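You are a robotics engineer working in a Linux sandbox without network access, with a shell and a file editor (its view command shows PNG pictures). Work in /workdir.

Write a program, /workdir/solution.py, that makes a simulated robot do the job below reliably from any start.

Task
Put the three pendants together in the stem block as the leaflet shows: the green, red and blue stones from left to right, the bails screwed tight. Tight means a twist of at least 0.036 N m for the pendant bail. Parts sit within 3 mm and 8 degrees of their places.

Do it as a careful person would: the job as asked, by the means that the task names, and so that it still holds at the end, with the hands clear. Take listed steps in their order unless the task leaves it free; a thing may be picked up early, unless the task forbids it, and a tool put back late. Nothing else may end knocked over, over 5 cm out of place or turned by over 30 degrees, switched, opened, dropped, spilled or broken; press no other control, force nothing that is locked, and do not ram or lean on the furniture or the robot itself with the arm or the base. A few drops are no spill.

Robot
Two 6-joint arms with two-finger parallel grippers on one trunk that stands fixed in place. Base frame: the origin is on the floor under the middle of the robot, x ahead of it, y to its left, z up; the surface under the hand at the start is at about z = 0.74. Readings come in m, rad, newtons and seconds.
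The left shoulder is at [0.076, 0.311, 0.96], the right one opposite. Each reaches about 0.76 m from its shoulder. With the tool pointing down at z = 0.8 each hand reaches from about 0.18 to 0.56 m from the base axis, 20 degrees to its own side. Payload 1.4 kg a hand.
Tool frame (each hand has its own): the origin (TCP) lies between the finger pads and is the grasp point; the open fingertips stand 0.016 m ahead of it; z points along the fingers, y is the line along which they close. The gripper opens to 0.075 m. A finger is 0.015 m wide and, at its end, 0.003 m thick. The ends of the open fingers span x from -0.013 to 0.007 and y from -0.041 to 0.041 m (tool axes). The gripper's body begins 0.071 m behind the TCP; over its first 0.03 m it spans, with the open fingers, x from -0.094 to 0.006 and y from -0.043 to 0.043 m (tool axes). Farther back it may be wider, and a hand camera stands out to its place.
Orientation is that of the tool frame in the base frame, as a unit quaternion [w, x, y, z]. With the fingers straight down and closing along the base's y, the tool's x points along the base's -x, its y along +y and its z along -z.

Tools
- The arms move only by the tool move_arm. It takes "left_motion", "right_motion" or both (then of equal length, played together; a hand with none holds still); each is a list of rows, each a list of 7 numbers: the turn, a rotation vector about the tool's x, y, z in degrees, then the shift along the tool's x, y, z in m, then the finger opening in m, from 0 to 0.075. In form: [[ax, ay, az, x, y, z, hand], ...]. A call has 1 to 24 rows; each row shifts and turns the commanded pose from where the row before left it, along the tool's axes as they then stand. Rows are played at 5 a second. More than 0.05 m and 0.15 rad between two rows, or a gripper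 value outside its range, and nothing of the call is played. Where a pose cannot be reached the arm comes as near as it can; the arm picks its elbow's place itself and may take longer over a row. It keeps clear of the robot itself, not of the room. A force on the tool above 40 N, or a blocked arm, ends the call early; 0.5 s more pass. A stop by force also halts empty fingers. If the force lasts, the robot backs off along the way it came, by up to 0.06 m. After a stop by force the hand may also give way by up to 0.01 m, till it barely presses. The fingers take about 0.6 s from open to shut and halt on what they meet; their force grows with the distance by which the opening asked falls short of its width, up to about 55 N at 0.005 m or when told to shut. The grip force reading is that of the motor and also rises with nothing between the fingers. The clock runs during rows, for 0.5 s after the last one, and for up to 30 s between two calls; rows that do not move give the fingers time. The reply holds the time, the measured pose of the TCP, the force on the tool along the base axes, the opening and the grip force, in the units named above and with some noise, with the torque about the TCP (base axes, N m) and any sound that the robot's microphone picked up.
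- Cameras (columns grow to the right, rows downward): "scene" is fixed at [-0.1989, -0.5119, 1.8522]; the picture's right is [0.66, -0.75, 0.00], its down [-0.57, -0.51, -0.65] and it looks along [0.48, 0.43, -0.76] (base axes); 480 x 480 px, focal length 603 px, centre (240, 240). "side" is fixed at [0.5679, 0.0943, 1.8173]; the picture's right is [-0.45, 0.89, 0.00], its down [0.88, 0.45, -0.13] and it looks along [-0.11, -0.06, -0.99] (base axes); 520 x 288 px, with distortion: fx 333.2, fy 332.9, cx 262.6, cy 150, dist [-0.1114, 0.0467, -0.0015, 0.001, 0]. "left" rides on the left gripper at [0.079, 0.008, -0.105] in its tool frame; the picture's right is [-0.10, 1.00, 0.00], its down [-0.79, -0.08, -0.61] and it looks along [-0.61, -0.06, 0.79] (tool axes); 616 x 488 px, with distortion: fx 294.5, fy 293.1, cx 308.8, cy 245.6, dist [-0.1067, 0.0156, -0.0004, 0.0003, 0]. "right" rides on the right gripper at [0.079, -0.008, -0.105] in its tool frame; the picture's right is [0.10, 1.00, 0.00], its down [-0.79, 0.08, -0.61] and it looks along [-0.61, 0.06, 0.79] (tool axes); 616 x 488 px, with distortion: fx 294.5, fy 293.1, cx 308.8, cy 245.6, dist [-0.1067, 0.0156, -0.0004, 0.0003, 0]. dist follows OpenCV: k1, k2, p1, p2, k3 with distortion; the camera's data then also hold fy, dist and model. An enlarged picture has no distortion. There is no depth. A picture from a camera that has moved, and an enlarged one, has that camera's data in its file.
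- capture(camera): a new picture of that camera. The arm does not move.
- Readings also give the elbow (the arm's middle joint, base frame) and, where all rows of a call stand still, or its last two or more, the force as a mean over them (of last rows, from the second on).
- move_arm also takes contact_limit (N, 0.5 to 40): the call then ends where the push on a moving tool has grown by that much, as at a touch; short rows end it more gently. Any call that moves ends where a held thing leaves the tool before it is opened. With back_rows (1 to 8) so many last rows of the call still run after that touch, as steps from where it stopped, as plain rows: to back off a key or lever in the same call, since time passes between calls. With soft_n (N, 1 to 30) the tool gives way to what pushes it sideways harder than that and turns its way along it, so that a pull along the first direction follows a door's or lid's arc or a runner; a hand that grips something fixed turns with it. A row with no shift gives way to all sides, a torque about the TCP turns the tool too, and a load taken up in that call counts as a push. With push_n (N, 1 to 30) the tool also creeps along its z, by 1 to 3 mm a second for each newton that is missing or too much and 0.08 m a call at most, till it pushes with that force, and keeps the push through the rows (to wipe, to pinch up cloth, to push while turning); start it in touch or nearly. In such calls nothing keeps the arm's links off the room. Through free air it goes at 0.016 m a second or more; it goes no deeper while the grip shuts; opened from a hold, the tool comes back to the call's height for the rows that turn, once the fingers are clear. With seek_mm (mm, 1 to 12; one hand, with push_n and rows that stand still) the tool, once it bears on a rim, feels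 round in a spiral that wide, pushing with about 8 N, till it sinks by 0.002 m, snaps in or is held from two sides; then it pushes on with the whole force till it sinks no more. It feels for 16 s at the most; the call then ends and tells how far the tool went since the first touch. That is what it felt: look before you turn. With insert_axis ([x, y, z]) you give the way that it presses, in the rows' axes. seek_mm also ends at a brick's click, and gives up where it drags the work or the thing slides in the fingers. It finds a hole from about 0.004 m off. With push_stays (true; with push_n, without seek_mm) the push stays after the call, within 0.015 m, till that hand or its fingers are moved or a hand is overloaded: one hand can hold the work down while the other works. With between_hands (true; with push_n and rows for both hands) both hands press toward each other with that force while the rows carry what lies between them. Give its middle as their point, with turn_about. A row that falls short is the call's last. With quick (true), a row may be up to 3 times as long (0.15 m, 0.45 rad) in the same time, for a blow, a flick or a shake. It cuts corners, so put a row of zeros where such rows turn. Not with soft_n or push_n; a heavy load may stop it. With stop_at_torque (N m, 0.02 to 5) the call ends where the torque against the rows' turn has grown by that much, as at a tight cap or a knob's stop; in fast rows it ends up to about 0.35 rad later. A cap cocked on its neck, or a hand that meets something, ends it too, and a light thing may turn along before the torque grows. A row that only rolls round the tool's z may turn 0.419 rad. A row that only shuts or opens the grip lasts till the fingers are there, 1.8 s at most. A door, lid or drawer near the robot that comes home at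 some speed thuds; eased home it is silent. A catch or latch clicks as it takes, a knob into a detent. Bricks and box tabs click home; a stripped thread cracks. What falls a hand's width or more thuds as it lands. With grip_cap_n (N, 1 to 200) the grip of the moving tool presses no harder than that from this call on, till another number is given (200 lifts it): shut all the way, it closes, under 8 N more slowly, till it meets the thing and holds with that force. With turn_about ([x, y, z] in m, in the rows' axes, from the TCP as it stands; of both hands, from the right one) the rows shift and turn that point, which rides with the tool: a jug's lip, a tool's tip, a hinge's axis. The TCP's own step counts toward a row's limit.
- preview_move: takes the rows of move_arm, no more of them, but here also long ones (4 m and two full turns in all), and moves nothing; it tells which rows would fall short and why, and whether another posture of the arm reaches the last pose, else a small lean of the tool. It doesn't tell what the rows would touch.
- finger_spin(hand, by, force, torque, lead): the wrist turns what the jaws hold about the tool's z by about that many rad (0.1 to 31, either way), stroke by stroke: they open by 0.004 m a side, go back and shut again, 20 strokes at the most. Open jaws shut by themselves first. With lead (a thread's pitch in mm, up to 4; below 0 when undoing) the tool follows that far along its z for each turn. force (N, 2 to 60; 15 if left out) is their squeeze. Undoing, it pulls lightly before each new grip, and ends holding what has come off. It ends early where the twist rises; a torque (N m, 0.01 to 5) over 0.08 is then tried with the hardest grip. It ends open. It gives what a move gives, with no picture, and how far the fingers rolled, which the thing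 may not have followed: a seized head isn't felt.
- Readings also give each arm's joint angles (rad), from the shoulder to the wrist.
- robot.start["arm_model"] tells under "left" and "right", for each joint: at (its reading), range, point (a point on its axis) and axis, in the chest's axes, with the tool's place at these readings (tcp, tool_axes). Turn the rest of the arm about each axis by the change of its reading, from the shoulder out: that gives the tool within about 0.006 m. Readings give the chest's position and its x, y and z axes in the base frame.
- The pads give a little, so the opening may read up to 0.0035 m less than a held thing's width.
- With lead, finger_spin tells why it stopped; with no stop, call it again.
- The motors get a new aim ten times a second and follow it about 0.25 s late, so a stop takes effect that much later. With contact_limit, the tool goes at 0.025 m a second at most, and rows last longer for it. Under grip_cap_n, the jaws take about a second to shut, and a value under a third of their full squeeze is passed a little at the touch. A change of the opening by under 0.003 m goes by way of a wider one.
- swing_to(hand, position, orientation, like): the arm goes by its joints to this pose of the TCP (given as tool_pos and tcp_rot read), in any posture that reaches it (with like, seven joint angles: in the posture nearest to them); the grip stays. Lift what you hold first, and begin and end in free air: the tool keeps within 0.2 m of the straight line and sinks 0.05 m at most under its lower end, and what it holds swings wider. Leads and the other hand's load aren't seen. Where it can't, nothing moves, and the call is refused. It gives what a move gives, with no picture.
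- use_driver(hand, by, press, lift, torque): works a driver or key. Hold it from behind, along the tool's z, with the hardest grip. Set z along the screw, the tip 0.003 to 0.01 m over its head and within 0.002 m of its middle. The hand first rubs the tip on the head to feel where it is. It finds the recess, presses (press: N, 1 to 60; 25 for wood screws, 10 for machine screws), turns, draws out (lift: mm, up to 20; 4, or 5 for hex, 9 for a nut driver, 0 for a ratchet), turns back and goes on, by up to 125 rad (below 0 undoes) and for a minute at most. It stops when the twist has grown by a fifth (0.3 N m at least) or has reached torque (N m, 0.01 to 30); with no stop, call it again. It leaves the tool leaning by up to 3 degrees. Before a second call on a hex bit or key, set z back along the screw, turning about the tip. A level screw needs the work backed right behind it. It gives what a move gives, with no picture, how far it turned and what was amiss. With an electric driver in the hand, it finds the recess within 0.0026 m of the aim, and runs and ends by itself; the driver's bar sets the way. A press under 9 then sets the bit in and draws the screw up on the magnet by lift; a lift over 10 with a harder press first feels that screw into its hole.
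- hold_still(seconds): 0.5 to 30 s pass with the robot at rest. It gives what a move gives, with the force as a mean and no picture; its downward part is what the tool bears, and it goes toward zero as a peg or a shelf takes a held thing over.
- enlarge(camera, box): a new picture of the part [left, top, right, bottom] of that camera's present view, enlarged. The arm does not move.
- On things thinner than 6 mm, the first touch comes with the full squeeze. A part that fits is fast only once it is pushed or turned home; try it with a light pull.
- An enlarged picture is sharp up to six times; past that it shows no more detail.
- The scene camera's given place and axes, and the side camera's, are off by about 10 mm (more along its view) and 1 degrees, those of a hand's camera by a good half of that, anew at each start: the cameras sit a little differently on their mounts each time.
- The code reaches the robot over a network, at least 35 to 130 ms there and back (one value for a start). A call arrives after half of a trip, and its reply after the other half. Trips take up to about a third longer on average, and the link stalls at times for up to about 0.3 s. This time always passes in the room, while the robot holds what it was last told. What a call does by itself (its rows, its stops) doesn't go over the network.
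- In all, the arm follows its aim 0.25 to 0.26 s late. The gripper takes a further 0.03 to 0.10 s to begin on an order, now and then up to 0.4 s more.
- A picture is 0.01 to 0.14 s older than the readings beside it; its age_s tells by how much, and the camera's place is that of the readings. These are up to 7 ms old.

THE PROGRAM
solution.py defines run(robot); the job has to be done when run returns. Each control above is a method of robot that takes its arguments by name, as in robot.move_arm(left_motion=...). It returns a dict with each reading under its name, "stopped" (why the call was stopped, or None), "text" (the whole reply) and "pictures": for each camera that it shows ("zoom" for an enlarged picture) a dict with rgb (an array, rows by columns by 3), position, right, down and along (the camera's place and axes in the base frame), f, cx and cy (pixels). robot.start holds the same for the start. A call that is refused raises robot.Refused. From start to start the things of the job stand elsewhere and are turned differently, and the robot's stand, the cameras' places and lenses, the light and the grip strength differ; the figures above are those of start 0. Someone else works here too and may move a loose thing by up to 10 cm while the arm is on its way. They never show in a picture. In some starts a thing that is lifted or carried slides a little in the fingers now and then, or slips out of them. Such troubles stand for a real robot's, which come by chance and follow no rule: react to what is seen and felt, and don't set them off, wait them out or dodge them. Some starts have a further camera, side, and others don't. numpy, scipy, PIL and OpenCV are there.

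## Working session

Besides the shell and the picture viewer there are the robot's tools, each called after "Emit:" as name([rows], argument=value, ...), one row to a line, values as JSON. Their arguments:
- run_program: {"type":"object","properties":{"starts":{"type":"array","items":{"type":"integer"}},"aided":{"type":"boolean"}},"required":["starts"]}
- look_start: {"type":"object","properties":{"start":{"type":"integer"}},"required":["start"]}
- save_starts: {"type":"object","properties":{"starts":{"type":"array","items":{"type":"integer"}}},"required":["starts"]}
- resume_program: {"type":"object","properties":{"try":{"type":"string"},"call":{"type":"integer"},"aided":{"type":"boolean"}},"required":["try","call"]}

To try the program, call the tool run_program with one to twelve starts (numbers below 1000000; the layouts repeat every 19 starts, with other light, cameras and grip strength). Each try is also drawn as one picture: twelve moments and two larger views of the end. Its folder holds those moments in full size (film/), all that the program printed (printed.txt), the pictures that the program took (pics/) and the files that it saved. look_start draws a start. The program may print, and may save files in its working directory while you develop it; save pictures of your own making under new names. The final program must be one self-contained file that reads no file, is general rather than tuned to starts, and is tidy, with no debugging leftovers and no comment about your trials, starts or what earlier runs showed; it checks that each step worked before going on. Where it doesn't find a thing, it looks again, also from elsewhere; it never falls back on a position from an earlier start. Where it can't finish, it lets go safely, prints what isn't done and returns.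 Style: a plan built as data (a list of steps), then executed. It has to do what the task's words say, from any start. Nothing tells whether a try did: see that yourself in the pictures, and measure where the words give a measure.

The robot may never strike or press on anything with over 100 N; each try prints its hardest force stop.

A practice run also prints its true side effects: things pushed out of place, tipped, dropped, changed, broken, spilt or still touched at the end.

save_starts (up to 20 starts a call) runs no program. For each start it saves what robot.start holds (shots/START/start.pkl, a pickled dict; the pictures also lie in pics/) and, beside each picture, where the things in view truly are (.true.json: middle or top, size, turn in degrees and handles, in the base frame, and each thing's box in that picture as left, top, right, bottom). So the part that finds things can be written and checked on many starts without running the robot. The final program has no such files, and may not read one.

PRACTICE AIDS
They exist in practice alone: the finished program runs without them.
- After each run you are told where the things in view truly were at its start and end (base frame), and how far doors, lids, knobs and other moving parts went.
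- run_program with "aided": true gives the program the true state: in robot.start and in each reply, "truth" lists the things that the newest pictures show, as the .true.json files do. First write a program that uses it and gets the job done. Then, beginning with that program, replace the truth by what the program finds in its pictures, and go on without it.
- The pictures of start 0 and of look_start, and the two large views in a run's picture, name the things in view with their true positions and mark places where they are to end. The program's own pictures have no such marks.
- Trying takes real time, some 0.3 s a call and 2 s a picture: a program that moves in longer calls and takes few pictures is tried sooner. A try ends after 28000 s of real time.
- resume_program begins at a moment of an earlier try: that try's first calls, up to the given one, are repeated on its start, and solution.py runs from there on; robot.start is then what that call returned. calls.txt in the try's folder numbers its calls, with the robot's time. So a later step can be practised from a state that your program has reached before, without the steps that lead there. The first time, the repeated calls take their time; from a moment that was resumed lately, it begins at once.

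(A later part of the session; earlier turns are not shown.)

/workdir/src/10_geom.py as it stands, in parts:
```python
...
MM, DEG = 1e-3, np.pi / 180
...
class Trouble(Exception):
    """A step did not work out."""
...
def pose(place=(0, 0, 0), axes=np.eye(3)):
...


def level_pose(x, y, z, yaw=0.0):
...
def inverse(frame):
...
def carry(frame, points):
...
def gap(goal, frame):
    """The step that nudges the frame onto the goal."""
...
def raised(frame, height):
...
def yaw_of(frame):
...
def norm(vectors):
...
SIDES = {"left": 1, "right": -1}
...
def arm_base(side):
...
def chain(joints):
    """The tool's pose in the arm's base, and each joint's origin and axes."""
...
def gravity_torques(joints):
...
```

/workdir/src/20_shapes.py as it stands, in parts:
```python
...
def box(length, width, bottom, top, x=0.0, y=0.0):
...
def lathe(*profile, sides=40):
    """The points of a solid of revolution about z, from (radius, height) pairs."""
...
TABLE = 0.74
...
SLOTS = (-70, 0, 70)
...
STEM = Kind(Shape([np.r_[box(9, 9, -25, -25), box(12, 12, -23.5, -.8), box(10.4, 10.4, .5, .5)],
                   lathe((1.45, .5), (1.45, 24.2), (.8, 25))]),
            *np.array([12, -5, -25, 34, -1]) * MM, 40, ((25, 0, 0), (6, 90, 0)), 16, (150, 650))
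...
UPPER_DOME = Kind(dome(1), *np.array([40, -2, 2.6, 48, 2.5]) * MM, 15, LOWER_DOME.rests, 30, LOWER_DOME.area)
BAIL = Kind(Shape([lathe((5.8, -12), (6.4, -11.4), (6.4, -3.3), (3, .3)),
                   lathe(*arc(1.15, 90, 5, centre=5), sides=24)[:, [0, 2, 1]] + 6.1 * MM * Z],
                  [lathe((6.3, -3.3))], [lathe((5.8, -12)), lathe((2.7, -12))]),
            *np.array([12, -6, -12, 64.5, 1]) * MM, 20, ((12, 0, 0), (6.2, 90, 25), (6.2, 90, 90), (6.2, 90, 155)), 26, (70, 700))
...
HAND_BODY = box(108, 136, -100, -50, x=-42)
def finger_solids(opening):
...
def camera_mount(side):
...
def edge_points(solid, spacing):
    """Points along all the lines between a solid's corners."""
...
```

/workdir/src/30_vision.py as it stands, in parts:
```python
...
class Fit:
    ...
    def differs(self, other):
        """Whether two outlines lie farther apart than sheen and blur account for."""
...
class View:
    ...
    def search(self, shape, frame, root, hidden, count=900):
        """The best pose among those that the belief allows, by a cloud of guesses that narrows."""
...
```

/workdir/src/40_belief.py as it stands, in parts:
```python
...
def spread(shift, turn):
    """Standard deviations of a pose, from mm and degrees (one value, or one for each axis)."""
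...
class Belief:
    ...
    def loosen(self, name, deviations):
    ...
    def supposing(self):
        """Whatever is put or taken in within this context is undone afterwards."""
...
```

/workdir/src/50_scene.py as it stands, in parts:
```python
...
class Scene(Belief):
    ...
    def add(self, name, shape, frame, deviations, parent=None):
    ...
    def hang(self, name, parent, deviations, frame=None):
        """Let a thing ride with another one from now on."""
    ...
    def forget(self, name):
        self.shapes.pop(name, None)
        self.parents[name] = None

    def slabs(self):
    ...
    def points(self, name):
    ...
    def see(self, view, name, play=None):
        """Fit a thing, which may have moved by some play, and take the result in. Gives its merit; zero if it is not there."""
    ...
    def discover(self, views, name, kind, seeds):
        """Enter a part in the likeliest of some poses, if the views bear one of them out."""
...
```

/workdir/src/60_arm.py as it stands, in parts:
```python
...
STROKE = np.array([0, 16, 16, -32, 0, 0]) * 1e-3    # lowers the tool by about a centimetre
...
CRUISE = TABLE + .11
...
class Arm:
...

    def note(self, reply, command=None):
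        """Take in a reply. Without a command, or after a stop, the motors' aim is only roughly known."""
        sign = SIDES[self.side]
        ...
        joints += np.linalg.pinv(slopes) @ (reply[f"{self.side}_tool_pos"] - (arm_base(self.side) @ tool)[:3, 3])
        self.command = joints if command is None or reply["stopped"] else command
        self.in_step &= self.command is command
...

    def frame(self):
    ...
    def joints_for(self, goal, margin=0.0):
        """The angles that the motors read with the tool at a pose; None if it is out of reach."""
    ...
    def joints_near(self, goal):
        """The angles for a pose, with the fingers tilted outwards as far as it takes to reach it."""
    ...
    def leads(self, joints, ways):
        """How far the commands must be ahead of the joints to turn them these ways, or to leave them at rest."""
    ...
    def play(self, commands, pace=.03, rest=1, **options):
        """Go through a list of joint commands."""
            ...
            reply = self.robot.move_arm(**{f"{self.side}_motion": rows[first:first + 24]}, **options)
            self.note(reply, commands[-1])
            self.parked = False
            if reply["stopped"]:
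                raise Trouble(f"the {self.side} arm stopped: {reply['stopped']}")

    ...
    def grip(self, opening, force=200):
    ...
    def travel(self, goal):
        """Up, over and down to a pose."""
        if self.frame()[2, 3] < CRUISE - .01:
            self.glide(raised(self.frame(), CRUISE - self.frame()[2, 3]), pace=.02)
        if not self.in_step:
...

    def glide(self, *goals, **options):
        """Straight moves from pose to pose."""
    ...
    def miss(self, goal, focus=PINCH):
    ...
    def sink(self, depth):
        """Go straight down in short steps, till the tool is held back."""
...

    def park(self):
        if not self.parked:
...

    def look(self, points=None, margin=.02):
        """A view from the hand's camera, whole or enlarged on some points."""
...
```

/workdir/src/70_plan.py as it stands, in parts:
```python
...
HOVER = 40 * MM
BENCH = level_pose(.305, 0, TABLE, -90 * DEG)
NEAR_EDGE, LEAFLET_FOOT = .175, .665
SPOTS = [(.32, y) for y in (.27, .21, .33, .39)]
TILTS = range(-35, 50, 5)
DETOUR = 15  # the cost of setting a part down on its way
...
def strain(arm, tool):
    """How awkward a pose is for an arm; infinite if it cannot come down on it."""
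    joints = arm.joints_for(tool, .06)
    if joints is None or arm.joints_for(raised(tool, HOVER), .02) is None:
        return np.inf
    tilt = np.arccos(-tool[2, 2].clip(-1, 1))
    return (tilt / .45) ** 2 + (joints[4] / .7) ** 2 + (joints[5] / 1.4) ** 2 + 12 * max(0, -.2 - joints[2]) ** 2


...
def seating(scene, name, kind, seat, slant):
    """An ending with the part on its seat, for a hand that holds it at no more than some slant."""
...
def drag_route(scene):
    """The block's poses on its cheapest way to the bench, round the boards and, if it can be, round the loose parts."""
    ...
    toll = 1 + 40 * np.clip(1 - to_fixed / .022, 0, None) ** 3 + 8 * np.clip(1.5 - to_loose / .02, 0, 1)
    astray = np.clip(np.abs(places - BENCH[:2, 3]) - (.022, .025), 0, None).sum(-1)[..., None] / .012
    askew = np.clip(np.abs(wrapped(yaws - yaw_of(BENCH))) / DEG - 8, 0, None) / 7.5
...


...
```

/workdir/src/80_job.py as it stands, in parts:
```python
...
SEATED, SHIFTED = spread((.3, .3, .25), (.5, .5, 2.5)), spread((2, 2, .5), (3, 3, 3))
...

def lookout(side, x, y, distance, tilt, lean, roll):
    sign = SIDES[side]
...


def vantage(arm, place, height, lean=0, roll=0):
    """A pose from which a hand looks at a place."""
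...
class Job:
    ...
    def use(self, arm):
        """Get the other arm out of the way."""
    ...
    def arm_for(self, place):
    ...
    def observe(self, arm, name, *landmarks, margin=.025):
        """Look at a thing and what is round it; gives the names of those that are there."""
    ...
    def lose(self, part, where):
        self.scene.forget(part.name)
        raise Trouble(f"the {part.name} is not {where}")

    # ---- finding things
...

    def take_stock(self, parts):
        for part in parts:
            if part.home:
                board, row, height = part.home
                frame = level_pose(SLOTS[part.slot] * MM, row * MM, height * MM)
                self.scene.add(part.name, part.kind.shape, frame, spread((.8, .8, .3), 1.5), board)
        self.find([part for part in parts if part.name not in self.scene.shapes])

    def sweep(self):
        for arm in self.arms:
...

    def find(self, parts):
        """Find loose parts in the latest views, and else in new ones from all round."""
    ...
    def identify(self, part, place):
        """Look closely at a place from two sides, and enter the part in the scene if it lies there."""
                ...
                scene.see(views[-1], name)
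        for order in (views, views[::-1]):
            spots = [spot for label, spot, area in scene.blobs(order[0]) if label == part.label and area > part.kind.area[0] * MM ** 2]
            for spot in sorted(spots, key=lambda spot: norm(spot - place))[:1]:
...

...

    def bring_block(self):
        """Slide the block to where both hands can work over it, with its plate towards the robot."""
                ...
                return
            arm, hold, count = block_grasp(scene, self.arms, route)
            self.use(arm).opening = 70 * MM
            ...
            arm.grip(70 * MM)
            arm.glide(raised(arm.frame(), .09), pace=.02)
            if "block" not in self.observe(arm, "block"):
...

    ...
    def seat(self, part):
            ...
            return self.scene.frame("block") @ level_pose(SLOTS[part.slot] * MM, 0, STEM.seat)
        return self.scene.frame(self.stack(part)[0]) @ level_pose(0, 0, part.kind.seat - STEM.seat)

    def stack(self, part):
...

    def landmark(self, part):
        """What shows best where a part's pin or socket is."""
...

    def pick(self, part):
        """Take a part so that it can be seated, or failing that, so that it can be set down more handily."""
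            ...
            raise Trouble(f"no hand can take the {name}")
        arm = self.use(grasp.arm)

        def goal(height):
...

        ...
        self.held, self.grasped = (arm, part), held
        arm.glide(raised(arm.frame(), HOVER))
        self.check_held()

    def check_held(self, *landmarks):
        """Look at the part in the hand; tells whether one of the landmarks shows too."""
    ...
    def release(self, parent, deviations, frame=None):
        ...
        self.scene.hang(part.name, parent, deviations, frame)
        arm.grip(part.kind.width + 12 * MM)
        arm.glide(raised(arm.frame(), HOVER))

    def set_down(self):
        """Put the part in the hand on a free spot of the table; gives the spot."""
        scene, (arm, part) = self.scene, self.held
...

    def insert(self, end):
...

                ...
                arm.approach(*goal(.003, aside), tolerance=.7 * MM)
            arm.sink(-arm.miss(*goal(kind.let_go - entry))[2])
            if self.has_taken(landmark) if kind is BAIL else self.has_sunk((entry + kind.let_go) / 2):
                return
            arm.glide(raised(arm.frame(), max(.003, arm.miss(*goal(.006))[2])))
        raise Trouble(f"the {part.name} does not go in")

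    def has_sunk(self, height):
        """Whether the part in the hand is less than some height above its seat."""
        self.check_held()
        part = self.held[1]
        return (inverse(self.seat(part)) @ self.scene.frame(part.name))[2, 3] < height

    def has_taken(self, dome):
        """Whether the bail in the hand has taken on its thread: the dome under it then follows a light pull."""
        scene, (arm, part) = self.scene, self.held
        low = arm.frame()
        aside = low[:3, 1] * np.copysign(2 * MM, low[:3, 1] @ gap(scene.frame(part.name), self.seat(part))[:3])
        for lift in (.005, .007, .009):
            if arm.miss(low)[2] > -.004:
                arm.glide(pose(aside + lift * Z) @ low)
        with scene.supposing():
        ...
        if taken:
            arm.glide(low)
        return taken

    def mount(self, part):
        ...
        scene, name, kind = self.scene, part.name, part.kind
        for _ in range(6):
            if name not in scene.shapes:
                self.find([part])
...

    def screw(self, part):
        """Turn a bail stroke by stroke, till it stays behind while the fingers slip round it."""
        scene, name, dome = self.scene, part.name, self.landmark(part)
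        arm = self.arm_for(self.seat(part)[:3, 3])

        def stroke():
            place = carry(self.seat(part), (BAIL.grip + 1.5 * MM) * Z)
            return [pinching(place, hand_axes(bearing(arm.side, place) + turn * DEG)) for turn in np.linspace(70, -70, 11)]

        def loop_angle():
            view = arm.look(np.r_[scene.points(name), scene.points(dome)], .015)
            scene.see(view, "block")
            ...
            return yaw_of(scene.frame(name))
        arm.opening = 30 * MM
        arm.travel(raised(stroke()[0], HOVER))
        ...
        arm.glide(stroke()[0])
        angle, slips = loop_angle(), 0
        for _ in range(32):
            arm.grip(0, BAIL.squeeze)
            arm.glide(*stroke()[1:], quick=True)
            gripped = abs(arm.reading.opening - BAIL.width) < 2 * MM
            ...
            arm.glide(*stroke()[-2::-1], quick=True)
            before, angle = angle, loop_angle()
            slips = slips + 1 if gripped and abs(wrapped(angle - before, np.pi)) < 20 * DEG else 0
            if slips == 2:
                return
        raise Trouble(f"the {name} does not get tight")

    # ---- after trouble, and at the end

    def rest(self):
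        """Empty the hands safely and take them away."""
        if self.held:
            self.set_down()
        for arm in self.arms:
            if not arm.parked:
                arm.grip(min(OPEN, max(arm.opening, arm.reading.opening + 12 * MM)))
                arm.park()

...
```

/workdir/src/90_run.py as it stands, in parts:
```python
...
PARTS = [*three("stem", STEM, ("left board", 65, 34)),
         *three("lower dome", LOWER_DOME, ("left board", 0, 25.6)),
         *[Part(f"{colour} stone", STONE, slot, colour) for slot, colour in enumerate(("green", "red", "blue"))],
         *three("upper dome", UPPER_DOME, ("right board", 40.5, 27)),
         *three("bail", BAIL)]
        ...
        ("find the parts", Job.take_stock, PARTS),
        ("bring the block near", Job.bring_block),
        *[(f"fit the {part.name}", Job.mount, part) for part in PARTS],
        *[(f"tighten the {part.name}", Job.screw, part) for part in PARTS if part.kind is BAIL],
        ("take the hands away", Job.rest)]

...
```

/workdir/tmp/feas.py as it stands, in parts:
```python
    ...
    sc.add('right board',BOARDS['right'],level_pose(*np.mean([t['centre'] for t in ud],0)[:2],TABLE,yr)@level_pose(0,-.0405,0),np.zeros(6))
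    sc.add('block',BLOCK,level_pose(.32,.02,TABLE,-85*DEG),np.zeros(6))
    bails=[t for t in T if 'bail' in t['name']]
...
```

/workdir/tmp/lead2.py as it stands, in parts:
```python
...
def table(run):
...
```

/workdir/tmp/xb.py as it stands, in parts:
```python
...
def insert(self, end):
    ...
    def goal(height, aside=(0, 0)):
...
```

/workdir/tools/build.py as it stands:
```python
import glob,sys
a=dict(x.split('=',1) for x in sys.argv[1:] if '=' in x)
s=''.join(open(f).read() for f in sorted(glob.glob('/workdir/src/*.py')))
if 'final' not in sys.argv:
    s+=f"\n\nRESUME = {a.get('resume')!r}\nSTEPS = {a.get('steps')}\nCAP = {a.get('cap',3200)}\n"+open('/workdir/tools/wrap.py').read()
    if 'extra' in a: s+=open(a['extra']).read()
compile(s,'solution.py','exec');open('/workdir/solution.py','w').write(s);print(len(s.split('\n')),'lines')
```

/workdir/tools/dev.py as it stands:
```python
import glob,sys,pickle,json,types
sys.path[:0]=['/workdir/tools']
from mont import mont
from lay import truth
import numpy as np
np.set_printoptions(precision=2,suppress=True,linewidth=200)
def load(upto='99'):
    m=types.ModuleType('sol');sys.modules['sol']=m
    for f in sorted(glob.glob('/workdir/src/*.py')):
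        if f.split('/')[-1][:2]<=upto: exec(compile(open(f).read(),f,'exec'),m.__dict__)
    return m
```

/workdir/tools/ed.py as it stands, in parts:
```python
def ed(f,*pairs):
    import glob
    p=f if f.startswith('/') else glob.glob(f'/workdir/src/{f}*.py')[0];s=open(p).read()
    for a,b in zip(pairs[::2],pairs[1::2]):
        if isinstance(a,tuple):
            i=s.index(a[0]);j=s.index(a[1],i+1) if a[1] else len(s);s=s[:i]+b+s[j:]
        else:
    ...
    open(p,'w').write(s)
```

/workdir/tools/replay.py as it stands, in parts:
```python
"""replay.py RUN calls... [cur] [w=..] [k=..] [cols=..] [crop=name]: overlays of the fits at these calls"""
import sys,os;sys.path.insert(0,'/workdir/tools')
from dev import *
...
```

```bash
cd /workdir && cp -r src old/src_v4 && python - <<'E'
import sys;sys.path.insert(0,'tools')
from ed import ed
ed('20','''@functools.cache
def hand_points(side, opening):
    bulk = [HAND_BODY - 20 * MM * Z, carry(camera_mount(side), box(48, 48, -28, 2))]
    return np.concatenate([edge_points(solid, 5 * MM) for solid in finger_solids(opening)]
                          + [edge_points(solid, 15 * MM) for solid in bulk])''','''HAND_BULK = {side: np.array([HAND_BODY - 20 * MM * Z, carry(camera_mount(side), box(48, 48, -28, 2))]) for side in SIDES}


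@functools.cache
def hand_points(side, opening):
    return np.concatenate([edge_points(solid, 5 * MM) for solid in finger_solids(opening)]
                          + [edge_points(solid, 15 * MM) for solid in HAND_BULK[side]])''')
ed('40','''        """How offsets, sag, backlash and slack add to the read angles."""
        return np.hstack([np.eye(6), np.diag(gravity_torques(self.joints)), np.diag(self.sense), np.eye(6)])''',
'''        """How offsets, sag, backlash, slack and drift add to the read angles."""
        return np.hstack([np.eye(6), np.diag(gravity_torques(self.joints)), np.diag(self.sense), np.eye(6), np.eye(6)])''',
'SLACK = np.array([1.6, .8, 1.0, 1.3, 1.5, 2.0]) * 1e-3','SLACK = np.array([1.6, .8, 1.0, 1.3, 1.5, 2.0, 1.5, 2, 2, 3, 3, 3]) * 1e-3',
'-.001, 0, np.zeros(6)]','-.001, 0, np.zeros(12)]',
'''a joint that has moved has new slack."""''','''slack changes with any move of a joint, drift with the arm's posture."""''',
'''        kept = np.exp(-np.abs(reading.joints - self.readings.get(side, reading).joints) / .02 - .005)
        slack = self.slots[name][-6:]''','''        turned = reading.joints - self.readings.get(side, reading).joints
        kept = np.exp(-np.r_[np.abs(turned) / .02, np.full(6, norm(turned) / 1.5)] - .005)
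        slack = self.slots[name][-12:]''')
ed('50',('        if play is not None and fit and fit.merit < .87:','        if fit is None or fit.merit < .5:'),
'''        for scale, enough in ((1, .87), (3, .6)):
            if play is not None and fit and fit.merit < enough:
                with self.supposing():
                    self.loosen(name, scale * play)
                    moved = self.match(view, name)
                if moved and moved.merit > max(.65, fit.merit + .1):
                    self.loosen(name, scale * play * moved.differs(fit))
                    fit = moved
''')
E
cat > tmp/rep.py <<'E'
import sys;sys.path.insert(0,'/workdir/tools')
from replay import *
import re
m=replay(sys.argv[1],int(sys.argv[2]),'flex')
open('/workdir/tmp/rep.txt','w').write('\n'.join(m.TXT))
E
time timeout 560 python tmp/rep.py 024_start116 170; tail -3 tmp/rep.txt
```

```text
Stopped, since not found: left upper dome. Not done: fit the left upper dome; fit the left bail
 169     fit left board: sup 1.00 sur 0.2 d [ 0. -0.  0.] [-0. -0.  0.] 
 169    = left stem in left board [-70.   66.   34.1] axis [ 0.1 -0.1] yaw -0.4
 170 END cpu 44
real	1m55.304s
user	3m23.138s
sys	0m0.585s
```

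```bash
cd /workdir && python - <<'E'
import re,numpy as np
for f in ('runs/024_start116/log.txt','tmp/rep.txt'):
    L=[l for l in open(f) if re.match(r' *\d+ ',l) and int(l.split()[0])<=170 and ' fit ' in l and 'sup' in l]
    a=np.array([[float(x) for x in re.search(r'sup (\S+) sur (\S+)',l).groups()] for l in L]);print(len(a),a.mean(0),sum('REJ' in l for l in L))
E
grep -n "TROUBLE\|STEP" tmp/rep.txt | head; awk '$1>=100 && $1<=112' tmp/rep.txt | cut -c1-120 | head -30
```

```text
129 [0.89263566 1.12248062] 2
126 [0.89698413 0.97301587] 0
1:   0 STEP 0 look round t 0
78:  73 STEP 1 find the parts t 59.0
145: 110 STEP 2 bring the block near t 160.4
174: 159 STEP 3 fit the left stem t 223.3
 100     fit right board: sup 0.62 sur 1.9 d [-0.3  0.5 -0.4] [-0.2  0.1  0.4] 
 100     fit middle bail: sup 0.90 sur 1.1 d [ 1.2 -0.7  0.4] [ 0.  -0.1 12.2] 
 100     fit middle bail: sup 0.84 sur 1.3 d [-0.3  0.5  0.6] [-0.2  0.1  2.4] 
 100    = discover middle bail True [ 360.2 -205.4  752.1] tilt 0.0 yaw 162
 100 identify middle bail [ 362.6 -204.4  750. ] True [ 360.2 -205.4  752.1] 0.0
 101   travel r [ 487.7 -130.8  845. ] tilt 18 miss [6.8 3.1 3.9] w 75.0
 102     fit right board: sup 1.00 sur 0.7 d [-0.5  0.2 -0.1] [ 0.1  0.1 -0.1] 
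 102     fit block: sup 0.89 sur 1.3 d [ 0.5  0.4 -0.1] [ 0.  -0.1 -0. ] 
 103   travel r [473.8 -99.  845. ] tilt 18 miss [ 3.6  1.4 -2.2] w 75.0
 105     fit right board: sup 0.59 sur 1.0 d [0.3 0.5 0. ] [ 0.1 -0.1 -0.2] 
 105     fit block: sup 0.84 sur 1.5 d [-1.3 -0.2 -1. ] [-0.1  0.1 -0. ] 
 105 identify right bail [ 504.  -104.7  750. ] False
 106   travel r [ 340.1 -264.8  845. ] tilt 18 miss [ 2.1 -2.2  0.4] w 75.0
 107     fit right board: sup 0.77 sur 1.0 d [-0.9  0.9 -0.8] [-0.1  0.1  0.2] 
 109   travel r [ 342.3 -299.4  845. ] tilt 18 miss [ 0.6 -0.1  0.8] w 75.0
 110     fit right board: sup 0.71 sur 0.6 d [-0.8  0.1 -0.8] [-0.   0.1  0. ] 
 110     fit right bail: sup 0.87 sur 1.3 d [ 2.  -1.9  0.3] [0.1 0.4 8.4] 
 110     fit right bail: sup 0.82 sur 1.6 d [-0.6  1.9  0.8] [-0.1 -0.  -2.5] 
 110    = discover right bail True [ 363.4 -278.5  752.3] tilt 0.1 yaw 36
 110 identify right bail [ 366.6 -280.5  750. ] True [ 363.4 -278.5  752.3] 0.1
 110 STEP 2 bring the block near t 160.4
 112   travel r [483.3   9.6 800.6] tilt 30 miss [-1.2  0.7 -0.8] w 70.1
```

```bash
cd /workdir && python - <<'E'
import sys;sys.path.insert(0,'tools')
from ed import ed
ed('50','''        self.shapes.pop(name, None)
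        self.parents[name] = None
''','''        """Take a thing out of the scene; its last pose is kept."""
        self.shapes.pop(name, None)
        self.hang(name, None, np.zeros(6))
''')
ed('60','''    def note(self, reply, command=None):
        """Take in a reply. Without a command, or after a stop, the motors' aim is only roughly known."""''',
'''    def note(self, reply, command=None):
        """Take in a reply. Without a command, the motors' aim is only roughly known."""''',
'''joints if command is None or reply["stopped"] else command''','''joints if command is None else command''',
'''            self.note(reply, commands[-1])
            self.parked = False
            if reply["stopped"]:
                raise Trouble(f"the {self.side} arm stopped: {reply['stopped']}")''',
'''            hitch = reply["stopped"] or "out of reach" in reply["text"] and "out of reach"
            self.note(reply, None if hitch else commands[-1])
            self.parked = False
            if hitch:
                raise Trouble(f"the {self.side} arm stopped: {hitch}")''',
'''    def park(self):''','''    def wiggle(self):
        """Bear down lightly and push round in a circle, to free something that jams."""
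        middle, lead = raised(self.frame(), -2 * MM), self.leads(self.reading.joints, np.sign(STROKE) / 2)
        self.play([self.joints_near(pose(aside) @ middle) + lead for aside in [*lathe((5, 0), (5, 0), sides=8), np.zeros(3)]])

    def lift(self, height, **options):
        self.glide(raised(self.frame(), height), free=False, **options)

    def park(self):''',
'''            self.glide(raised(self.frame(), CRUISE - self.frame()[2, 3]), pace=.02)''','''            self.lift(CRUISE - self.frame()[2, 3], pace=.02)''')
ed('70','BENCH = level_pose(.305,','BENCH = level_pose(.3,','NEAR_EDGE, LEAFLET_FOOT = .175, .665','TRUNK_FRONT, NEAR_EDGE, LEAFLET_FOOT = .155, .175, .665',
('    joints = arm.joints_for(tool, .06)','    tilt = np.arccos'),'''    joints = arm.joints_for(tool, .06)
    if joints is None or arm.joints_for(raised(tool, HOVER), .02) is None:
        return np.inf
    if carry(arm_base(arm.side) @ chain(joints)[0], HAND_BULK[arm.side])[..., 0].min() < TRUNK_FRONT:
        return np.inf
''','- (.022, .025), 0','- (.012, .012), 0','SPOTS = [(.32, y)','SPOTS = [(.335, y)')
ed('80',
('    def take_stock','    def sweep'),'''    def take_stock(self, parts):
        for part in parts:
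            if part.home:
                self.scene.add(part.name, part.kind.shape, *laid_out(part))
        self.find([part for part in parts if part.name not in self.scene.shapes])

''',
'''def lookout(side''','''def laid_out(part):
    """A part's pose on its board, its deviations, and the board."""
    board, row, height = part.home
    return level_pose(SLOTS[part.slot] * MM, row * MM, height * MM), spread((.8, .8, .3), 1.5), board


def lookout(side''',
'''        for order in (views, views[::-1]):
''','''        seeds = [laid_out(part)] if part.home else []
        if part.name in scene.values and self.in_place(part):
            seeds.append((inverse(scene.frame(self.bearer(part))) @ scene.frame(part.name), SHIFTED, self.bearer(part)))
        if scene.discover(views, part.name, part.kind, seeds):
            return True
        for order in (views, views[::-1]):
''',
('    def bring_block','            arm, hold, count'),'''    def bring_block(self, leeway):
        """Slide the block to where both hands can work over it, with its plate towards the robot."""
        scene = self.scene
        for _ in range(8):
            if (np.abs(gap(BENCH, scene.frame("block"))) < leeway).all() or len(route := drag_route(scene)) < 3:
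                return
''',
'''            arm.glide(raised(arm.frame(), .09), pace=.02)''','''            arm.lift(.09, pace=.02)''',
('        return self.scene.frame(self.stack(part)[0])','    def landmark'),'''        return self.scene.frame(self.bearer(part)) @ level_pose(0, 0, part.kind.seat - STEM.seat)

    def in_place(self, part):
        return norm(gap(self.seat(part), self.scene.frame(part.name))[:3]) < 3 * MM

    def bearer(self, part):
        """What a part is put on or in."""
        return next((other.name for other in self.mounted if other.slot == part.slot and other != part), "block")

''',
'''        arm = self.use(grasp.arm)
''','''        arm, self.views = self.use(grasp.arm), []
''',
'''        arm.glide(raised(arm.frame(), HOVER))
        self.check_held()
''','''        arm.lift(HOVER)
        self.check_held()
''',
'''        arm.grip(part.kind.width + 12 * MM)
        arm.glide(raised(arm.frame(), HOVER))''','''        arm.grip(part.kind.width + 12 * MM)
        arm.lift(HOVER)''',
'''on a free spot of the table; gives the spot."""''','''on a free spot of the table."""''',
'''        scene.forget(part.name)
        return scene.frame(part.name)[:3, 3]
''','''        scene.forget(part.name)
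''',
('            arm.sink(-arm.miss(*goal(kind.let_go','    def has_taken'),'''            arm.sink(-arm.miss(*goal(kind.let_go - entry))[2])
            if self.has_taken(landmark) if kind is BAIL else self.has_sunk((entry + kind.let_go) / 2):
                return
            if kind is STEM:
                arm.wiggle()
                arm.sink(-arm.miss(*goal(kind.let_go - entry))[2])
                if self.has_sunk((entry + kind.let_go) / 2):
                    return
            arm.lift(max(.003, arm.miss(*goal(.006))[2]))
        raise Trouble(f"the {part.name} does not go in")

    def has_sunk(self, height):
        """Whether the part in the hand is less than some height above its seat, and not beside it."""
        self.check_held()
        part = self.held[1]
        place = (inverse(self.seat(part)) @ self.scene.frame(part.name))[:3, 3]
        return place[2] < height and norm(place[:2]) < 4 * MM

''',
'''arm.glide(pose(aside + lift * Z) @ low)''','''arm.glide(pose(aside + lift * Z) @ low, free=False)''',
'''            arm.glide(low)
''','''            arm.glide(low, free=False)
''',
('        for _ in range(6):\n            if name not in scene.shapes','    def screw'),'''        self.bring_block(spread(50, 25))
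        for _ in range(8):
            if name not in scene.shapes and not self.identify(part, np.r_[scene.frame(name)[:2, 3], TABLE + .01]):
                self.find([part])
            if self.in_place(part):
                return self.mounted.append(part)
            self.pick(part)
            arm = self.held[0]
            cost, end = seating(scene, name, kind, self.seat(part), 48)(arm, scene.values[name])
            if cost > 2 * DETOUR:
                self.set_down()
                continue
            self.insert(end)
            seat = self.seat(part)
            self.release(self.bearer(part), SEATED, seat @ level_pose(0, 0, 0, yaw_of(inverse(seat) @ scene.frame(name))))
            if name not in self.observe(arm, name, self.landmark(part)):
                scene.forget(name)
        raise Trouble(f"the {name} does not get to its place")

''',
'''        arm = self.arm_for(self.seat(part)[:3, 3])
''','''        self.bring_block(spread(50, 25))
        arm = self.arm_for(self.seat(part)[:3, 3])
''',
'''            arm.glide(*stroke()[1:], quick=True)''','''            arm.glide(*stroke()[1:], free=False, quick=True)''',
'''            if slips == 2:
                return
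        raise Trouble(f"the {name} does not get tight")
''','''            if slips == 2:
                return arm.lift(HOVER)
        raise Trouble(f"the {name} does not get tight")

    def inspect(self, part):
        """Check that a finished pendant stands upright in its socket, with its bail down."""
        def place():
            return carry(self.scene.frame("block"), (SLOTS[part.slot] * MM, 0, BAIL.seat))
        arm = self.arm_for(place())
        arm.travel(vantage(arm, place(), .105))
        self.find_bail(arm, part)
        if norm(self.scene.frame(part.name)[:3, 3] - place()) > 3 * MM:
            raise Trouble(f"the {part.name} is not in its place")
''',
('        def loop_angle():','        arm.opening = 30 * MM'),'',
'''for turn in np.linspace(70, -70, 11)]

''','''for turn in np.linspace(70, -70, 11)]
''',
'''        loop_angle()
        arm.glide''','''        self.find_bail(arm, part)
        arm.glide''',
'angle, slips = loop_angle(), 0','angle, slips = self.find_bail(arm, part), 0',
'angle, loop_angle()','angle, self.find_bail(arm, part)',
'''        scene, name, dome = self.scene, part.name, self.landmark(part)
''','',
'f"the {name} does not get tight"','f"the {part.name} does not get tight"',
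'''    def screw(self''','''    def find_bail(self, arm, part):
        """Look at a bail on its stem; gives the angle of its loop."""
        scene, dome = self.scene, self.landmark(part)
        view = arm.look(np.r_[scene.points(part.name), scene.points(dome)], .015)
        scene.see(view, "block")
        scene.see(view, dome, SHIFTED)
        seeds = [(level_pose(0, 0, BAIL.seat - UPPER_DOME.seat + 1.5 * MM, yaw * DEG), spread((1, 1, 2), (2, 2, 12)), dome)
                 for yaw in range(0, 180, 30)]
        if not scene.discover([view], part.name, BAIL, seeds):
            raise Trouble(f"the {part.name} is not on its stem")
        return yaw_of(scene.frame(part.name))

    def screw(self''')
ed('90','Job.bring_block),','Job.bring_block, spread(22, 12)),','''        ("take the hands''','''        *[(f"check the pendant with the {part.name}", Job.inspect, part) for part in PARTS if part.kind is BAIL],
        ("take the hands''')
E
sed -i 's/level_pose(.32,.02,TABLE/level_pose(.315,.012,TABLE/' tmp/feas.py
(timeout 570 python tmp/feas.py 0 2 4 6 8 10 12 14 16 18 > tmp/f0.txt 2>&1 &  timeout 570 python tmp/feas.py 1 3 5 7 9 11 13 15 17 > tmp/f1.txt 2>&1; wait); cat tmp/f0.txt tmp/f1.txt
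```

```text
0 27s l20/1+8 l-15/8+2 l25/2+9 l-15/2+1 l-15/2+2 l-15/2+3 l-15/1+2 l-10/0+2 l40/13+12 r-20/3+3 r-15/3+2 r-15/3+2 r-10/1+3 r-35/3+8(9)>r-15/0+2 r-10/1+2
2 27s l20/2+8 l20/2+7 l25/2+9 l-15/2+1 l-15/2+2 l-15/2+3 l30/3+9 l-10/1+2 l-0/0+4 r-20/3+3 r-15/2+2 r-15/2+2 r-0/0+51(89)>r-35/2+8(9)>r-15/0+3 r-15/0+2 r-15/0+2
4 26s l-20/6+1 l-15/5+2 l15/2+6 l-15/2+1 l-10/1+2 l-15/1+3 l-15/2+1 l40/5+12 l-20/5+2 r-20/3+3 r-15/3+2 r-15/3+2 r-35/8+8(9)>r-15/0+3 r-15/0+2 r-15/0+2
6 42s l25/1+9 l25/2+9 l25/2+9 l-15/2+1 l-15/2+2 l-15/2+3 l-30/2+10(8)>l-15/0+1 l-15/2+2 l-10/0+3 r-20/3+3 r-15/3+2 r-15/2+2 r-10/8+3 r-0/0+3 r-15/3+2
8 39s l20/2+8 l20/2+7 l25/2+9 l-15/2+1 l-15/2+2 l-15/2+3 l45/7+15(15)>l-15/0+1 l-10/0+2 l-15/1+3 r-20/3+3 r-15/3+2 r-15/2+2 r5/0+52(89)>r-35/2+8(9)>r-15/0+3 r-5/4+3 r-10/0+2
10 33s l20/2+8 l25/2+9 l25/3+9 l-15/2+1 l-15/2+2 l-15/2+3 r45/7+14(15)>r-15/0+3 l-10/0+2 r-15/2+2 r-15/2+3 r-15/2+2 r-15/2+2 r45/3+7(9)>r-15/0+3 r-0/0+3 r-20/3+17(24)>r-15/0+2
12 28s l-30/9+2 l20/3+7 l20/1+7 l-15/2+1 l-15/2+2 l-15/2+3 l-25/5+1 l-10/0+2 l-15/1+3 r-25/4+3 r-20/4+2 r-20/3+1 l-15/2+1 r-10/0+2 r-15/0+2
14 28s l20/2+8 l20/1+7 l20/2+7 l-15/2+1 l-10/1+2 l-15/2+3 l-15/1+1 l-20/4+2 l-15/1+3 r-20/3+3 r-15/3+2 r-15/3+2 r-15/0+3 r-10/1+2 r-10/1+2
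16 28s l20/3+8 l20/2+7 l20/2+7 l-15/2+1 l-10/2+2 l-15/2+3 l-15/0+1 l-10/1+2 l40/4+12 r-20/4+3 r-15/3+2 r-20/3+1 r-15/0+3 r5/1+4 r-15/1+2
18 27s l25/2+9 l25/2+9 l25/3+9 l-15/2+1 l-15/2+2 l-15/2+3 r45/7+3(0)>r-15/0+3 l-15/2+2 l35/6+11 r-15/3+3 r-15/2+2 r-15/2+2 r-10/0+3 r-10/0+2 r-10/0+2
1 30s l20/2+8 l20/2+7 l25/2+9 l-15/2+1 l-15/2+2 l-15/2+3 l25/10+8 l-10/1+2 l10/5+5 r-15/2+3 r-15/2+2 r-15/2+2 r-15/2+3 r-10/0+2 r-10/1+2
3 31s l30/3+10 l25/2+9 l20/2+7 l-20/3+1 l-15/2+2 l-15/2+3 l-15/2+1 l-10/1+2 l-10/5+3 r-30/8+3 r-20/5+2 r-15/3+2 r-10/0+3 r-15/0+2 r-15/0+2
5 30s l25/2+9 l20/2+7 l20/2+7 l-15/2+1 l-15/2+2 l-15/2+3 l-15/0+1 l-10/7+2 l-0/1+4 r-25/7+3 r-20/3+2 r-15/3+2 r-15/3+3 r-25/3+14(19)>r-15/0+2 r-10/1+2
7 30s l25/2+9 l25/2+9 l25/2+9 l-15/2+1 l-15/2+2 l-15/2+3 r-15/2+3 r-20/4+2 l30/2+9 r-20/4+3 r-15/3+2 r-20/3+1 r-15/0+3 r5/1+4 r-15/1+2
9 28s l20/2+8 l20/2+7 l25/2+9 l-15/2+1 l-15/2+2 l-15/2+3 l35/3+11 r-20/4+2 l-10/0+3 r-20/3+3 r-15/3+2 r-15/2+2 r-10/0+3 r-15/0+2 r-15/2+2
11 30s l20/2+8 l20/1+7 l20/1+7 l-15/2+1 l-10/1+2 l-15/2+3 l-15/2+1 l-15/0+2 l-10/1+3 r-20/4+3 r-15/3+2 r-15/2+2 r-15/2+3 r-10/1+2 r-10/0+2
13 22s l30/2+10 l25/2+9 l25/1+9 l-15/2+1 l-15/2+2 l-15/2+3 l-15/0+1 l35/4+11 r-30/4+3 r-20/3+2 r-15/2+2 l-20/3+1 r-15/2+2 r-15/2+2
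15 27s l25/2+9 l25/3+9 l30/3+10 l-15/2+1 l-15/2+2 l-15/3+3 l-15/2+1 l-10/1+2 l-15/2+3 r-20/3+3 r-15/3+2 r-20/3+1 r-15/2+3 r-10/0+2 r-15/0+2
17 30s l20/1+8 l20/1+7 l20/2+7 l-15/2+1 l-10/1+2 l-15/2+3 l-15/0+1 l-10/1+2 l-15/2+3 r-20/3+3 r-15/3+2 r-15/2+2 r-15/0+3 r-15/0+2 r-15/2+2
```

```bash
cd /workdir && python tools/build.py cap=4500 && python -m pyflakes solution.py 2>/dev/null | head
```

```text
1757 lines
```

Emit:
run_program(starts=[100,103,104,105,114,115], aided=true)

```text
start 100: the program ran to its end; ended at 944 s after 536 calls; force stops 0; side effects: none; picture: runs/026_start100/film.png
truly, at the start (base frame, m): stem block middle [0.539, 0.128, 0.75], turned 37.0 degrees; pendant stem middle [0.595, 0.44, 0.774], turned -90.0 degrees; pierced dome middle [0.53, 0.44, 0.765], turned -90.0 degrees; green stone bead middle [0.38, 0.134, 0.746], turned -34.0 degrees; pierced dome middle [0.573, -0.08, 0.767], turned -89.0 degrees; pendant stem middle [0.595, 0.37, 0.774], turned -90.0 degrees; pierced dome middle [0.53, 0.37, 0.765], turned -90.0 degrees; red stone bead middle [0.587, 0.263, 0.755], turned 172.0 degrees; pierced dome middle [0.575, -0.15, 0.767], turned -89.0 degrees; pendant stem middle [0.595, 0.3, 0.774], turned -90.0 degrees; pierced dome middle [0.53, 0.3, 0.765], turned -90.0 degrees; blue stone bead middle [0.482, 0.491, 0.746], turned -14.0 degrees; pierced dome middle [0.576, -0.22, 0.767], turned -89.0 degrees; pendant bail middle [0.498, -0.054, 0.761], turned -83.0 degrees; pendant bail middle [0.416, -0.209, 0.746], turned -10.0 degrees; pendant bail middle [0.471, -0.289, 0.752], turned 143.0 degrees
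truly, at the end (base frame, m): 
Stopped, since the block is not to be seen. Not done: fit the right lower dome; fit the green stone; fit the red stone; fit the blue stone; fit the left upper dome; fit the middle upper dome; fit the right upper dome; fit the left bail; fit the middle bail; fit the right bail; tighten the left bail; tighten the middle bail; tighten the right bail; check the pendant with the left bail; check the pendant with the middle bail; check the pendant with the right bail; take the hands away
 350 TROUBLE the right stem is not where it was
 406 TROUBLE the block is not to be seen
 475 TROUBLE the right stem is not where it was
 532 TROUBLE the block is not to be seen

start 103: the program ran to its end; ended at 2288 s after 1261 calls; force stops 0; side effects: none; picture: runs/026_start103/film.png
truly, at the start (base frame, m): stem block middle [0.468, 0.01, 0.75], turned 179.0 degrees; pendant stem middle [0.595, 0.34, 0.774], turned -90.0 degrees; pierced dome middle [0.53, 0.34, 0.765], turned -90.0 degrees; green stone bead middle [0.689, 0.347, 0.746], turned -47.0 degrees; pierced dome middle [0.57, -0.18, 0.767], turned -90.0 degrees; pendant stem middle [0.595, 0.27, 0.774], turned -90.0 degrees; pierced dome middle [0.53, 0.27, 0.765], turned -90.0 degrees; red stone bead middle [0.435, 0.237, 0.755], turned 37.0 degrees; pierced dome middle [0.57, -0.25, 0.767], turned -90.0 degrees; pendant stem middle [0.595, 0.2, 0.774], turned -90.0 degrees; pierced dome middle [0.53, 0.2, 0.765], turned -90.0 degrees; blue stone bead middle [0.457, 0.397, 0.746], turned -119.0 degrees; pierced dome middle [0.57, -0.32, 0.767], turned -90.0 degrees; pendant bail middle [0.468, -0.119, 0.746], turned 14.0 degrees; pendant bail middle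 [0.418, -0.251, 0.752], turned -144.0 degrees; pendant bail middle [0.432, -0.334, 0.761], turned -146.0 degrees
truly, at the end (base frame, m): stem block middle [0.32, 0.021, 0.75], turned -91.0 degrees; pendant stem middle [0.322, 0.091, 0.774], turned -95.0 degrees; pierced dome middle [0.322, 0.091, 0.779], turned 114.0 degrees; green stone bead middle [0.322, 0.091, 0.783], turned -76.0 degrees; pierced dome middle [0.322, 0.09, 0.788], turned 84.0 degrees; pendant stem middle [0.321, 0.021, 0.774], turned 175.0 degrees; pierced dome middle [0.321, 0.02, 0.779], turned 1.0 degrees; red stone bead middle [0.321, 0.021, 0.783], turned -21.0 degrees; pierced dome middle [0.321, 0.02, 0.788], turned -105.0 degrees; pendant stem middle [0.319, -0.049, 0.774], turned 175.0 degrees; pierced dome middle [0.319, -0.049, 0.779], turned 35.0 degrees; blue stone bead middle [0.319, -0.049, 0.783], turned 22.0 degrees; pierced dome middle [0.319, -0.05, 0.788], turned 94.0 degrees; pendant bail middle [0.322, 0.091, 0.805], turned 89.0 degrees; pendant bail middle [0.321, 0.021, 0.805], turned 142.0 degrees; pendant bail middle [0.319, -0.049, 0.805], turned 165.0 degrees
 325 TROUBLE the right stem is not where it was

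start 104: the program ran to its end; ended at 1883 s after 1050 calls; force stops 0; side effects: none; picture: runs/026_start104/film.png
truly, at the start (base frame, m): stem block middle [0.437, -0.021, 0.75], turned 148.0 degrees; pendant stem middle [0.595, 0.34, 0.774], turned -90.0 degrees; pierced dome middle [0.53, 0.34, 0.765], turned -90.0 degrees; green stone bead middle [0.655, 0.3, 0.746], turned -126.0 degrees; pierced dome middle [0.57, -0.18, 0.767], turned -90.0 degrees; pendant stem middle [0.595, 0.27, 0.774], turned -90.0 degrees; pierced dome middle [0.53, 0.27, 0.765], turned -90.0 degrees; red stone bead middle [0.523, -0.022, 0.746], turned 55.0 degrees; pierced dome middle [0.57, -0.25, 0.767], turned -90.0 degrees; pendant stem middle [0.595, 0.2, 0.774], turned -90.0 degrees; pierced dome middle [0.53, 0.2, 0.765], turned -90.0 degrees; blue stone bead middle [0.413, 0.183, 0.746], turned 171.0 degrees; pierced dome middle [0.57, -0.32, 0.767], turned -90.0 degrees; pendant bail middle [0.432, -0.183, 0.761], turned 46.0 degrees; pendant bail middle [0.408, -0.277, 0.752], turned -169.0 degrees; pendant bail middle [0.555, -0.379, 0.752], turned 152.0 degrees
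truly, at the end (base frame, m): stem block middle [0.312, 0.004, 0.75], turned -95.0 degrees; pendant stem middle [0.319, 0.073, 0.774], turned -99.0 degrees; pierced dome middle [0.319, 0.073, 0.779], turned 119.0 degrees; green stone bead middle [0.319, 0.073, 0.783], turned -170.0 degrees; pierced dome middle [0.319, 0.073, 0.788], turned -87.0 degrees; pendant stem middle [0.312, 0.003, 0.774], turned -99.0 degrees; pierced dome middle [0.312, 0.003, 0.779], turned -108.0 degrees; red stone bead middle [0.312, 0.003, 0.783], turned -106.0 degrees; pierced dome middle [0.312, 0.003, 0.788], turned -108.0 degrees; pendant stem middle [0.306, -0.066, 0.774], turned 172.0 degrees; pierced dome middle [0.306, -0.066, 0.779], turned 45.0 degrees; blue stone bead middle [0.306, -0.066, 0.783], turned 24.0 degrees; pierced dome middle [0.306, -0.066, 0.788], turned 179.0 degrees; pendant bail middle [0.319, 0.073, 0.805], turned -117.0 degrees; pendant bail middle [0.312, 0.003, 0.805], turned -137.0 degrees; pendant bail middle [0.306, -0.066, 0.805], turned 17.0 degrees

start 105: the program ran to its end; ended at 1263 s after 730 calls; force stops 1, the hardest at 43 N; side effects: none; picture: runs/026_start105/film.png
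truly, at the start (base frame, m): stem block middle [0.499, 0.009, 0.75], turned -87.0 degrees; pendant stem middle [0.591, 0.362, 0.774], turned -80.0 degrees; pierced dome middle [0.527, 0.351, 0.765], turned -80.0 degrees; green stone bead middle [0.542, 0.065, 0.746], turned -80.0 degrees; pierced dome middle [0.555, -0.177, 0.767], turned -90.0 degrees; pendant stem middle [0.603, 0.293, 0.774], turned -80.0 degrees; pierced dome middle [0.539, 0.282, 0.765], turned -80.0 degrees; red stone bead middle [0.446, 0.363, 0.755], turned 118.0 degrees; pierced dome middle [0.555, -0.247, 0.767], turned -90.0 degrees; pendant stem middle [0.615, 0.224, 0.774], turned -80.0 degrees; pierced dome middle [0.551, 0.213, 0.765], turned -80.0 degrees; blue stone bead middle [0.433, -0.005, 0.746], turned -10.0 degrees; pierced dome middle [0.556, -0.317, 0.767], turned -90.0 degrees; pendant bail middle [0.557, -0.116, 0.746], turned -179.0 degrees; pendant bail middle [0.493, -0.309, 0.761], turned -123.0 degrees; pendant bail middle [0.447, -0.382, 0.746], turned 13.0 degrees
truly, at the end (base frame, m): stem block middle [0.306, 0.019, 0.75], turned -83.0 degrees; pendant stem middle [0.298, 0.088, 0.774], turned -173.0 degrees; pierced dome middle [0.298, 0.088, 0.779], turned -24.0 degrees; green stone bead middle [0.336, 0.269, 0.746], turned -174.0 degrees; pierced dome middle [0.555, -0.177, 0.767], turned -90.0 degrees; pendant stem middle [0.307, 0.019, 0.774], turned -173.0 degrees; pierced dome middle [0.307, 0.019, 0.779], turned -69.0 degrees; red stone bead middle [0.449, 0.365, 0.755], turned 117.0 degrees; pierced dome middle [0.555, -0.247, 0.767], turned -90.0 degrees; pendant stem middle [0.315, -0.05, 0.774], turned -173.0 degrees; pierced dome middle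 [0.315, -0.05, 0.779], turned -99.0 degrees; blue stone bead middle [0.433, -0.005, 0.746], turned -10.0 degrees; pierced dome middle [0.556, -0.317, 0.767], turned -90.0 degrees; pendant bail middle [0.557, -0.116, 0.746], turned -179.0 degrees; pendant bail middle [0.493, -0.309, 0.761], turned -123.0 degrees; pendant bail middle [0.447, -0.382, 0.746], turned 13.0 degrees
Stopped, since the block is not to be seen. Not done: fit the green stone; fit the red stone; fit the blue stone; fit the left upper dome; fit the middle upper dome; fit the right upper dome; fit the left bail; fit the middle bail; fit the right bail; tighten the left bail; tighten the middle bail; tighten the right bail; check the pendant with the left bail; check the pendant with the middle bail; check the pendant with the right bail; take the hands away
 141 TROUBLE the left arm stopped: stopped in row 3 (left hand): the force on the tool passed its limit at 43 
 576 TROUBLE the green stone does not go in
 633 TROUBLE the block is not to be seen
 680 TROUBLE the block is not to be seen
 726 TROUBLE the block is not to be seen

start 114: the program ran to its end; ended at 1277 s after 702 calls; force stops 0; side effects: none; picture: runs/026_start114/film.png
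truly, at the start (base frame, m): stem block middle [0.436, 0.025, 0.75], turned 36.0 degrees; pendant stem middle [0.584, 0.328, 0.774], turned -82.0 degrees; pierced dome middle [0.519, 0.319, 0.765], turned -82.0 degrees; green stone bead middle [0.45, 0.3, 0.755], turned 54.0 degrees; pierced dome middle [0.577, -0.156, 0.767], turned -92.0 degrees; pendant stem middle [0.594, 0.259, 0.774], turned -82.0 degrees; pierced dome middle [0.529, 0.25, 0.765], turned -82.0 degrees; red stone bead middle [0.436, 0.22, 0.755], turned 158.0 degrees; pierced dome middle [0.575, -0.226, 0.767], turned -92.0 degrees; pendant stem middle [0.603, 0.189, 0.774], turned -82.0 degrees; pierced dome middle [0.539, 0.18, 0.765], turned -82.0 degrees; blue stone bead middle [0.577, 0.213, 0.755], turned 0.0 degrees; pierced dome middle [0.572, -0.296, 0.767], turned -92.0 degrees; pendant bail middle [0.473, -0.242, 0.761], turned 63.0 degrees; pendant bail middle [0.409, -0.268, 0.746], turned 90.0 degrees; pendant bail middle [0.472, -0.389, 0.752], turned 55.0 degrees
truly, at the end (base frame, m): stem block middle [0.323, -0.002, 0.75], turned -83.0 degrees; pendant stem middle [0.315, 0.068, 0.774], turned 97.0 degrees; pierced dome middle [0.316, 0.068, 0.779], turned 143.0 degrees; green stone bead middle [0.316, 0.068, 0.783], turned -38.0 degrees; pierced dome middle [0.577, -0.156, 0.767], turned -92.0 degrees; pendant stem middle [0.324, -0.002, 0.774], turned -174.0 degrees; pierced dome middle [0.324, -0.002, 0.779], turned -180.0 degrees; red stone bead middle [0.324, -0.002, 0.783], turned 168.0 degrees; pierced dome middle [0.575, -0.226, 0.767], turned -92.0 degrees; pendant stem middle [0.334, -0.062, 0.785], turned -27.0 degrees; pierced dome middle [0.333, -0.062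, 0.79], turned -173.0 degrees; blue stone bead middle [0.334, -0.07, 0.796], turned -48.0 degrees; pierced dome middle [0.572, -0.296, 0.767], turned -92.0 degrees; pendant bail middle [0.473, -0.242, 0.761], turned 63.0 degrees; pendant bail middle [0.409, -0.268, 0.746], turned 90.0 degrees; polishing cloth middle [0.536, 0.596, 0.757], its own corners [[0.471, 0.656, 0.752], [0.449, 0.583, 0.75], [0.599, 0.576, 0.741], [0.587, 0.693, 0.741]], 25% lying open
Stopped, since the block is not to be seen. Not done: fit the blue stone; fit the left upper dome; fit the middle upper dome; fit the right upper dome; fit the left bail; fit the middle bail; fit the right bail; tighten the left bail; tighten the middle bail; tighten the right bail; check the pendant with the left bail; check the pendant with the middle bail; check the pendant with the right bail; take the hands away
 562 TROUBLE not found: blue stone
 608 TROUBLE the block is not to be seen
 653 TROUBLE the block is not to be seen
 699 TROUBLE the block is not to be seen

start 115: the program ran to its end; ended at 2345 s after 1281 calls; force stops 0; side effects: none; picture: runs/026_start115/film.png
truly, at the start (base frame, m): stem block middle [0.535, 0.009, 0.75], turned -118.0 degrees; pendant stem middle [0.595, 0.34, 0.774], turned -90.0 degrees; pierced dome middle [0.53, 0.34, 0.765], turned -90.0 degrees; green stone bead middle [0.591, 0.152, 0.746], turned 122.0 degrees; pierced dome middle [0.554, -0.198, 0.767], turned -98.0 degrees; pendant stem middle [0.595, 0.27, 0.774], turned -90.0 degrees; pierced dome middle [0.53, 0.27, 0.765], turned -90.0 degrees; red stone bead middle [0.481, 0.4, 0.746], turned 105.0 degrees; pierced dome middle [0.544, -0.267, 0.767], turned -98.0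 degrees; pendant stem middle [0.595, 0.2, 0.774], turned -90.0 degrees; pierced dome middle [0.53, 0.2, 0.765], turned -90.0 degrees; blue stone bead middle [0.555, 0.388, 0.746], turned -13.0 degrees; pierced dome middle [0.534, -0.336, 0.767], turned -98.0 degrees; pendant bail middle [0.506, -0.204, 0.761], turned 8.0 degrees; pendant bail middle [0.452, -0.214, 0.761], turned 30.0 degrees; pendant bail middle [0.499, -0.287, 0.761], turned -120.0 degrees
truly, at the end (base frame, m): stem block middle [0.318, 0.012, 0.75], turned -96.0 degrees; pendant stem middle [0.326, 0.082, 0.774], turned -100.0 degrees; pierced dome middle [0.326, 0.082, 0.779], turned 122.0 degrees; pierced dome middle [0.326, 0.082, 0.788], turned -74.0 degrees; pendant stem middle [0.319, 0.012, 0.774], turned -100.0 degrees; pierced dome middle [0.319, 0.013, 0.779], turned 150.0 degrees; red stone bead middle [0.319, 0.013, 0.783], turned -12.0 degrees; pierced dome middle [0.319, 0.013, 0.788], turned -105.0 degrees; pendant stem middle [0.312, -0.057, 0.774], turned 171.0 degrees; pierced dome middle [0.312, -0.058, 0.779], turned -162.0 degrees; blue stone bead middle [0.311, -0.057, 0.783], turned -158.0 degrees; pierced dome middle [0.312, -0.057, 0.788], turned -148.0 degrees; pendant bail middle [0.326, 0.082, 0.805], turned -5.0 degrees; pendant bail middle [0.319, 0.012, 0.805], turned -113.0 degrees; pendant bail middle [0.312, -0.057, 0.805], turned 128.0 degrees; dome board middle [0.504, -0.261, 0.756], turned -98.0 degrees
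Stopped, since the right bail is not in its place. Not done: check the pendant with the right bail; take the hands away
1131 TROUBLE the right bail is not in its place
1180 TROUBLE the right bail is not in its place
1229 TROUBLE the right bail is not in its place
1278 TROUBLE the right bail is not in its place
```

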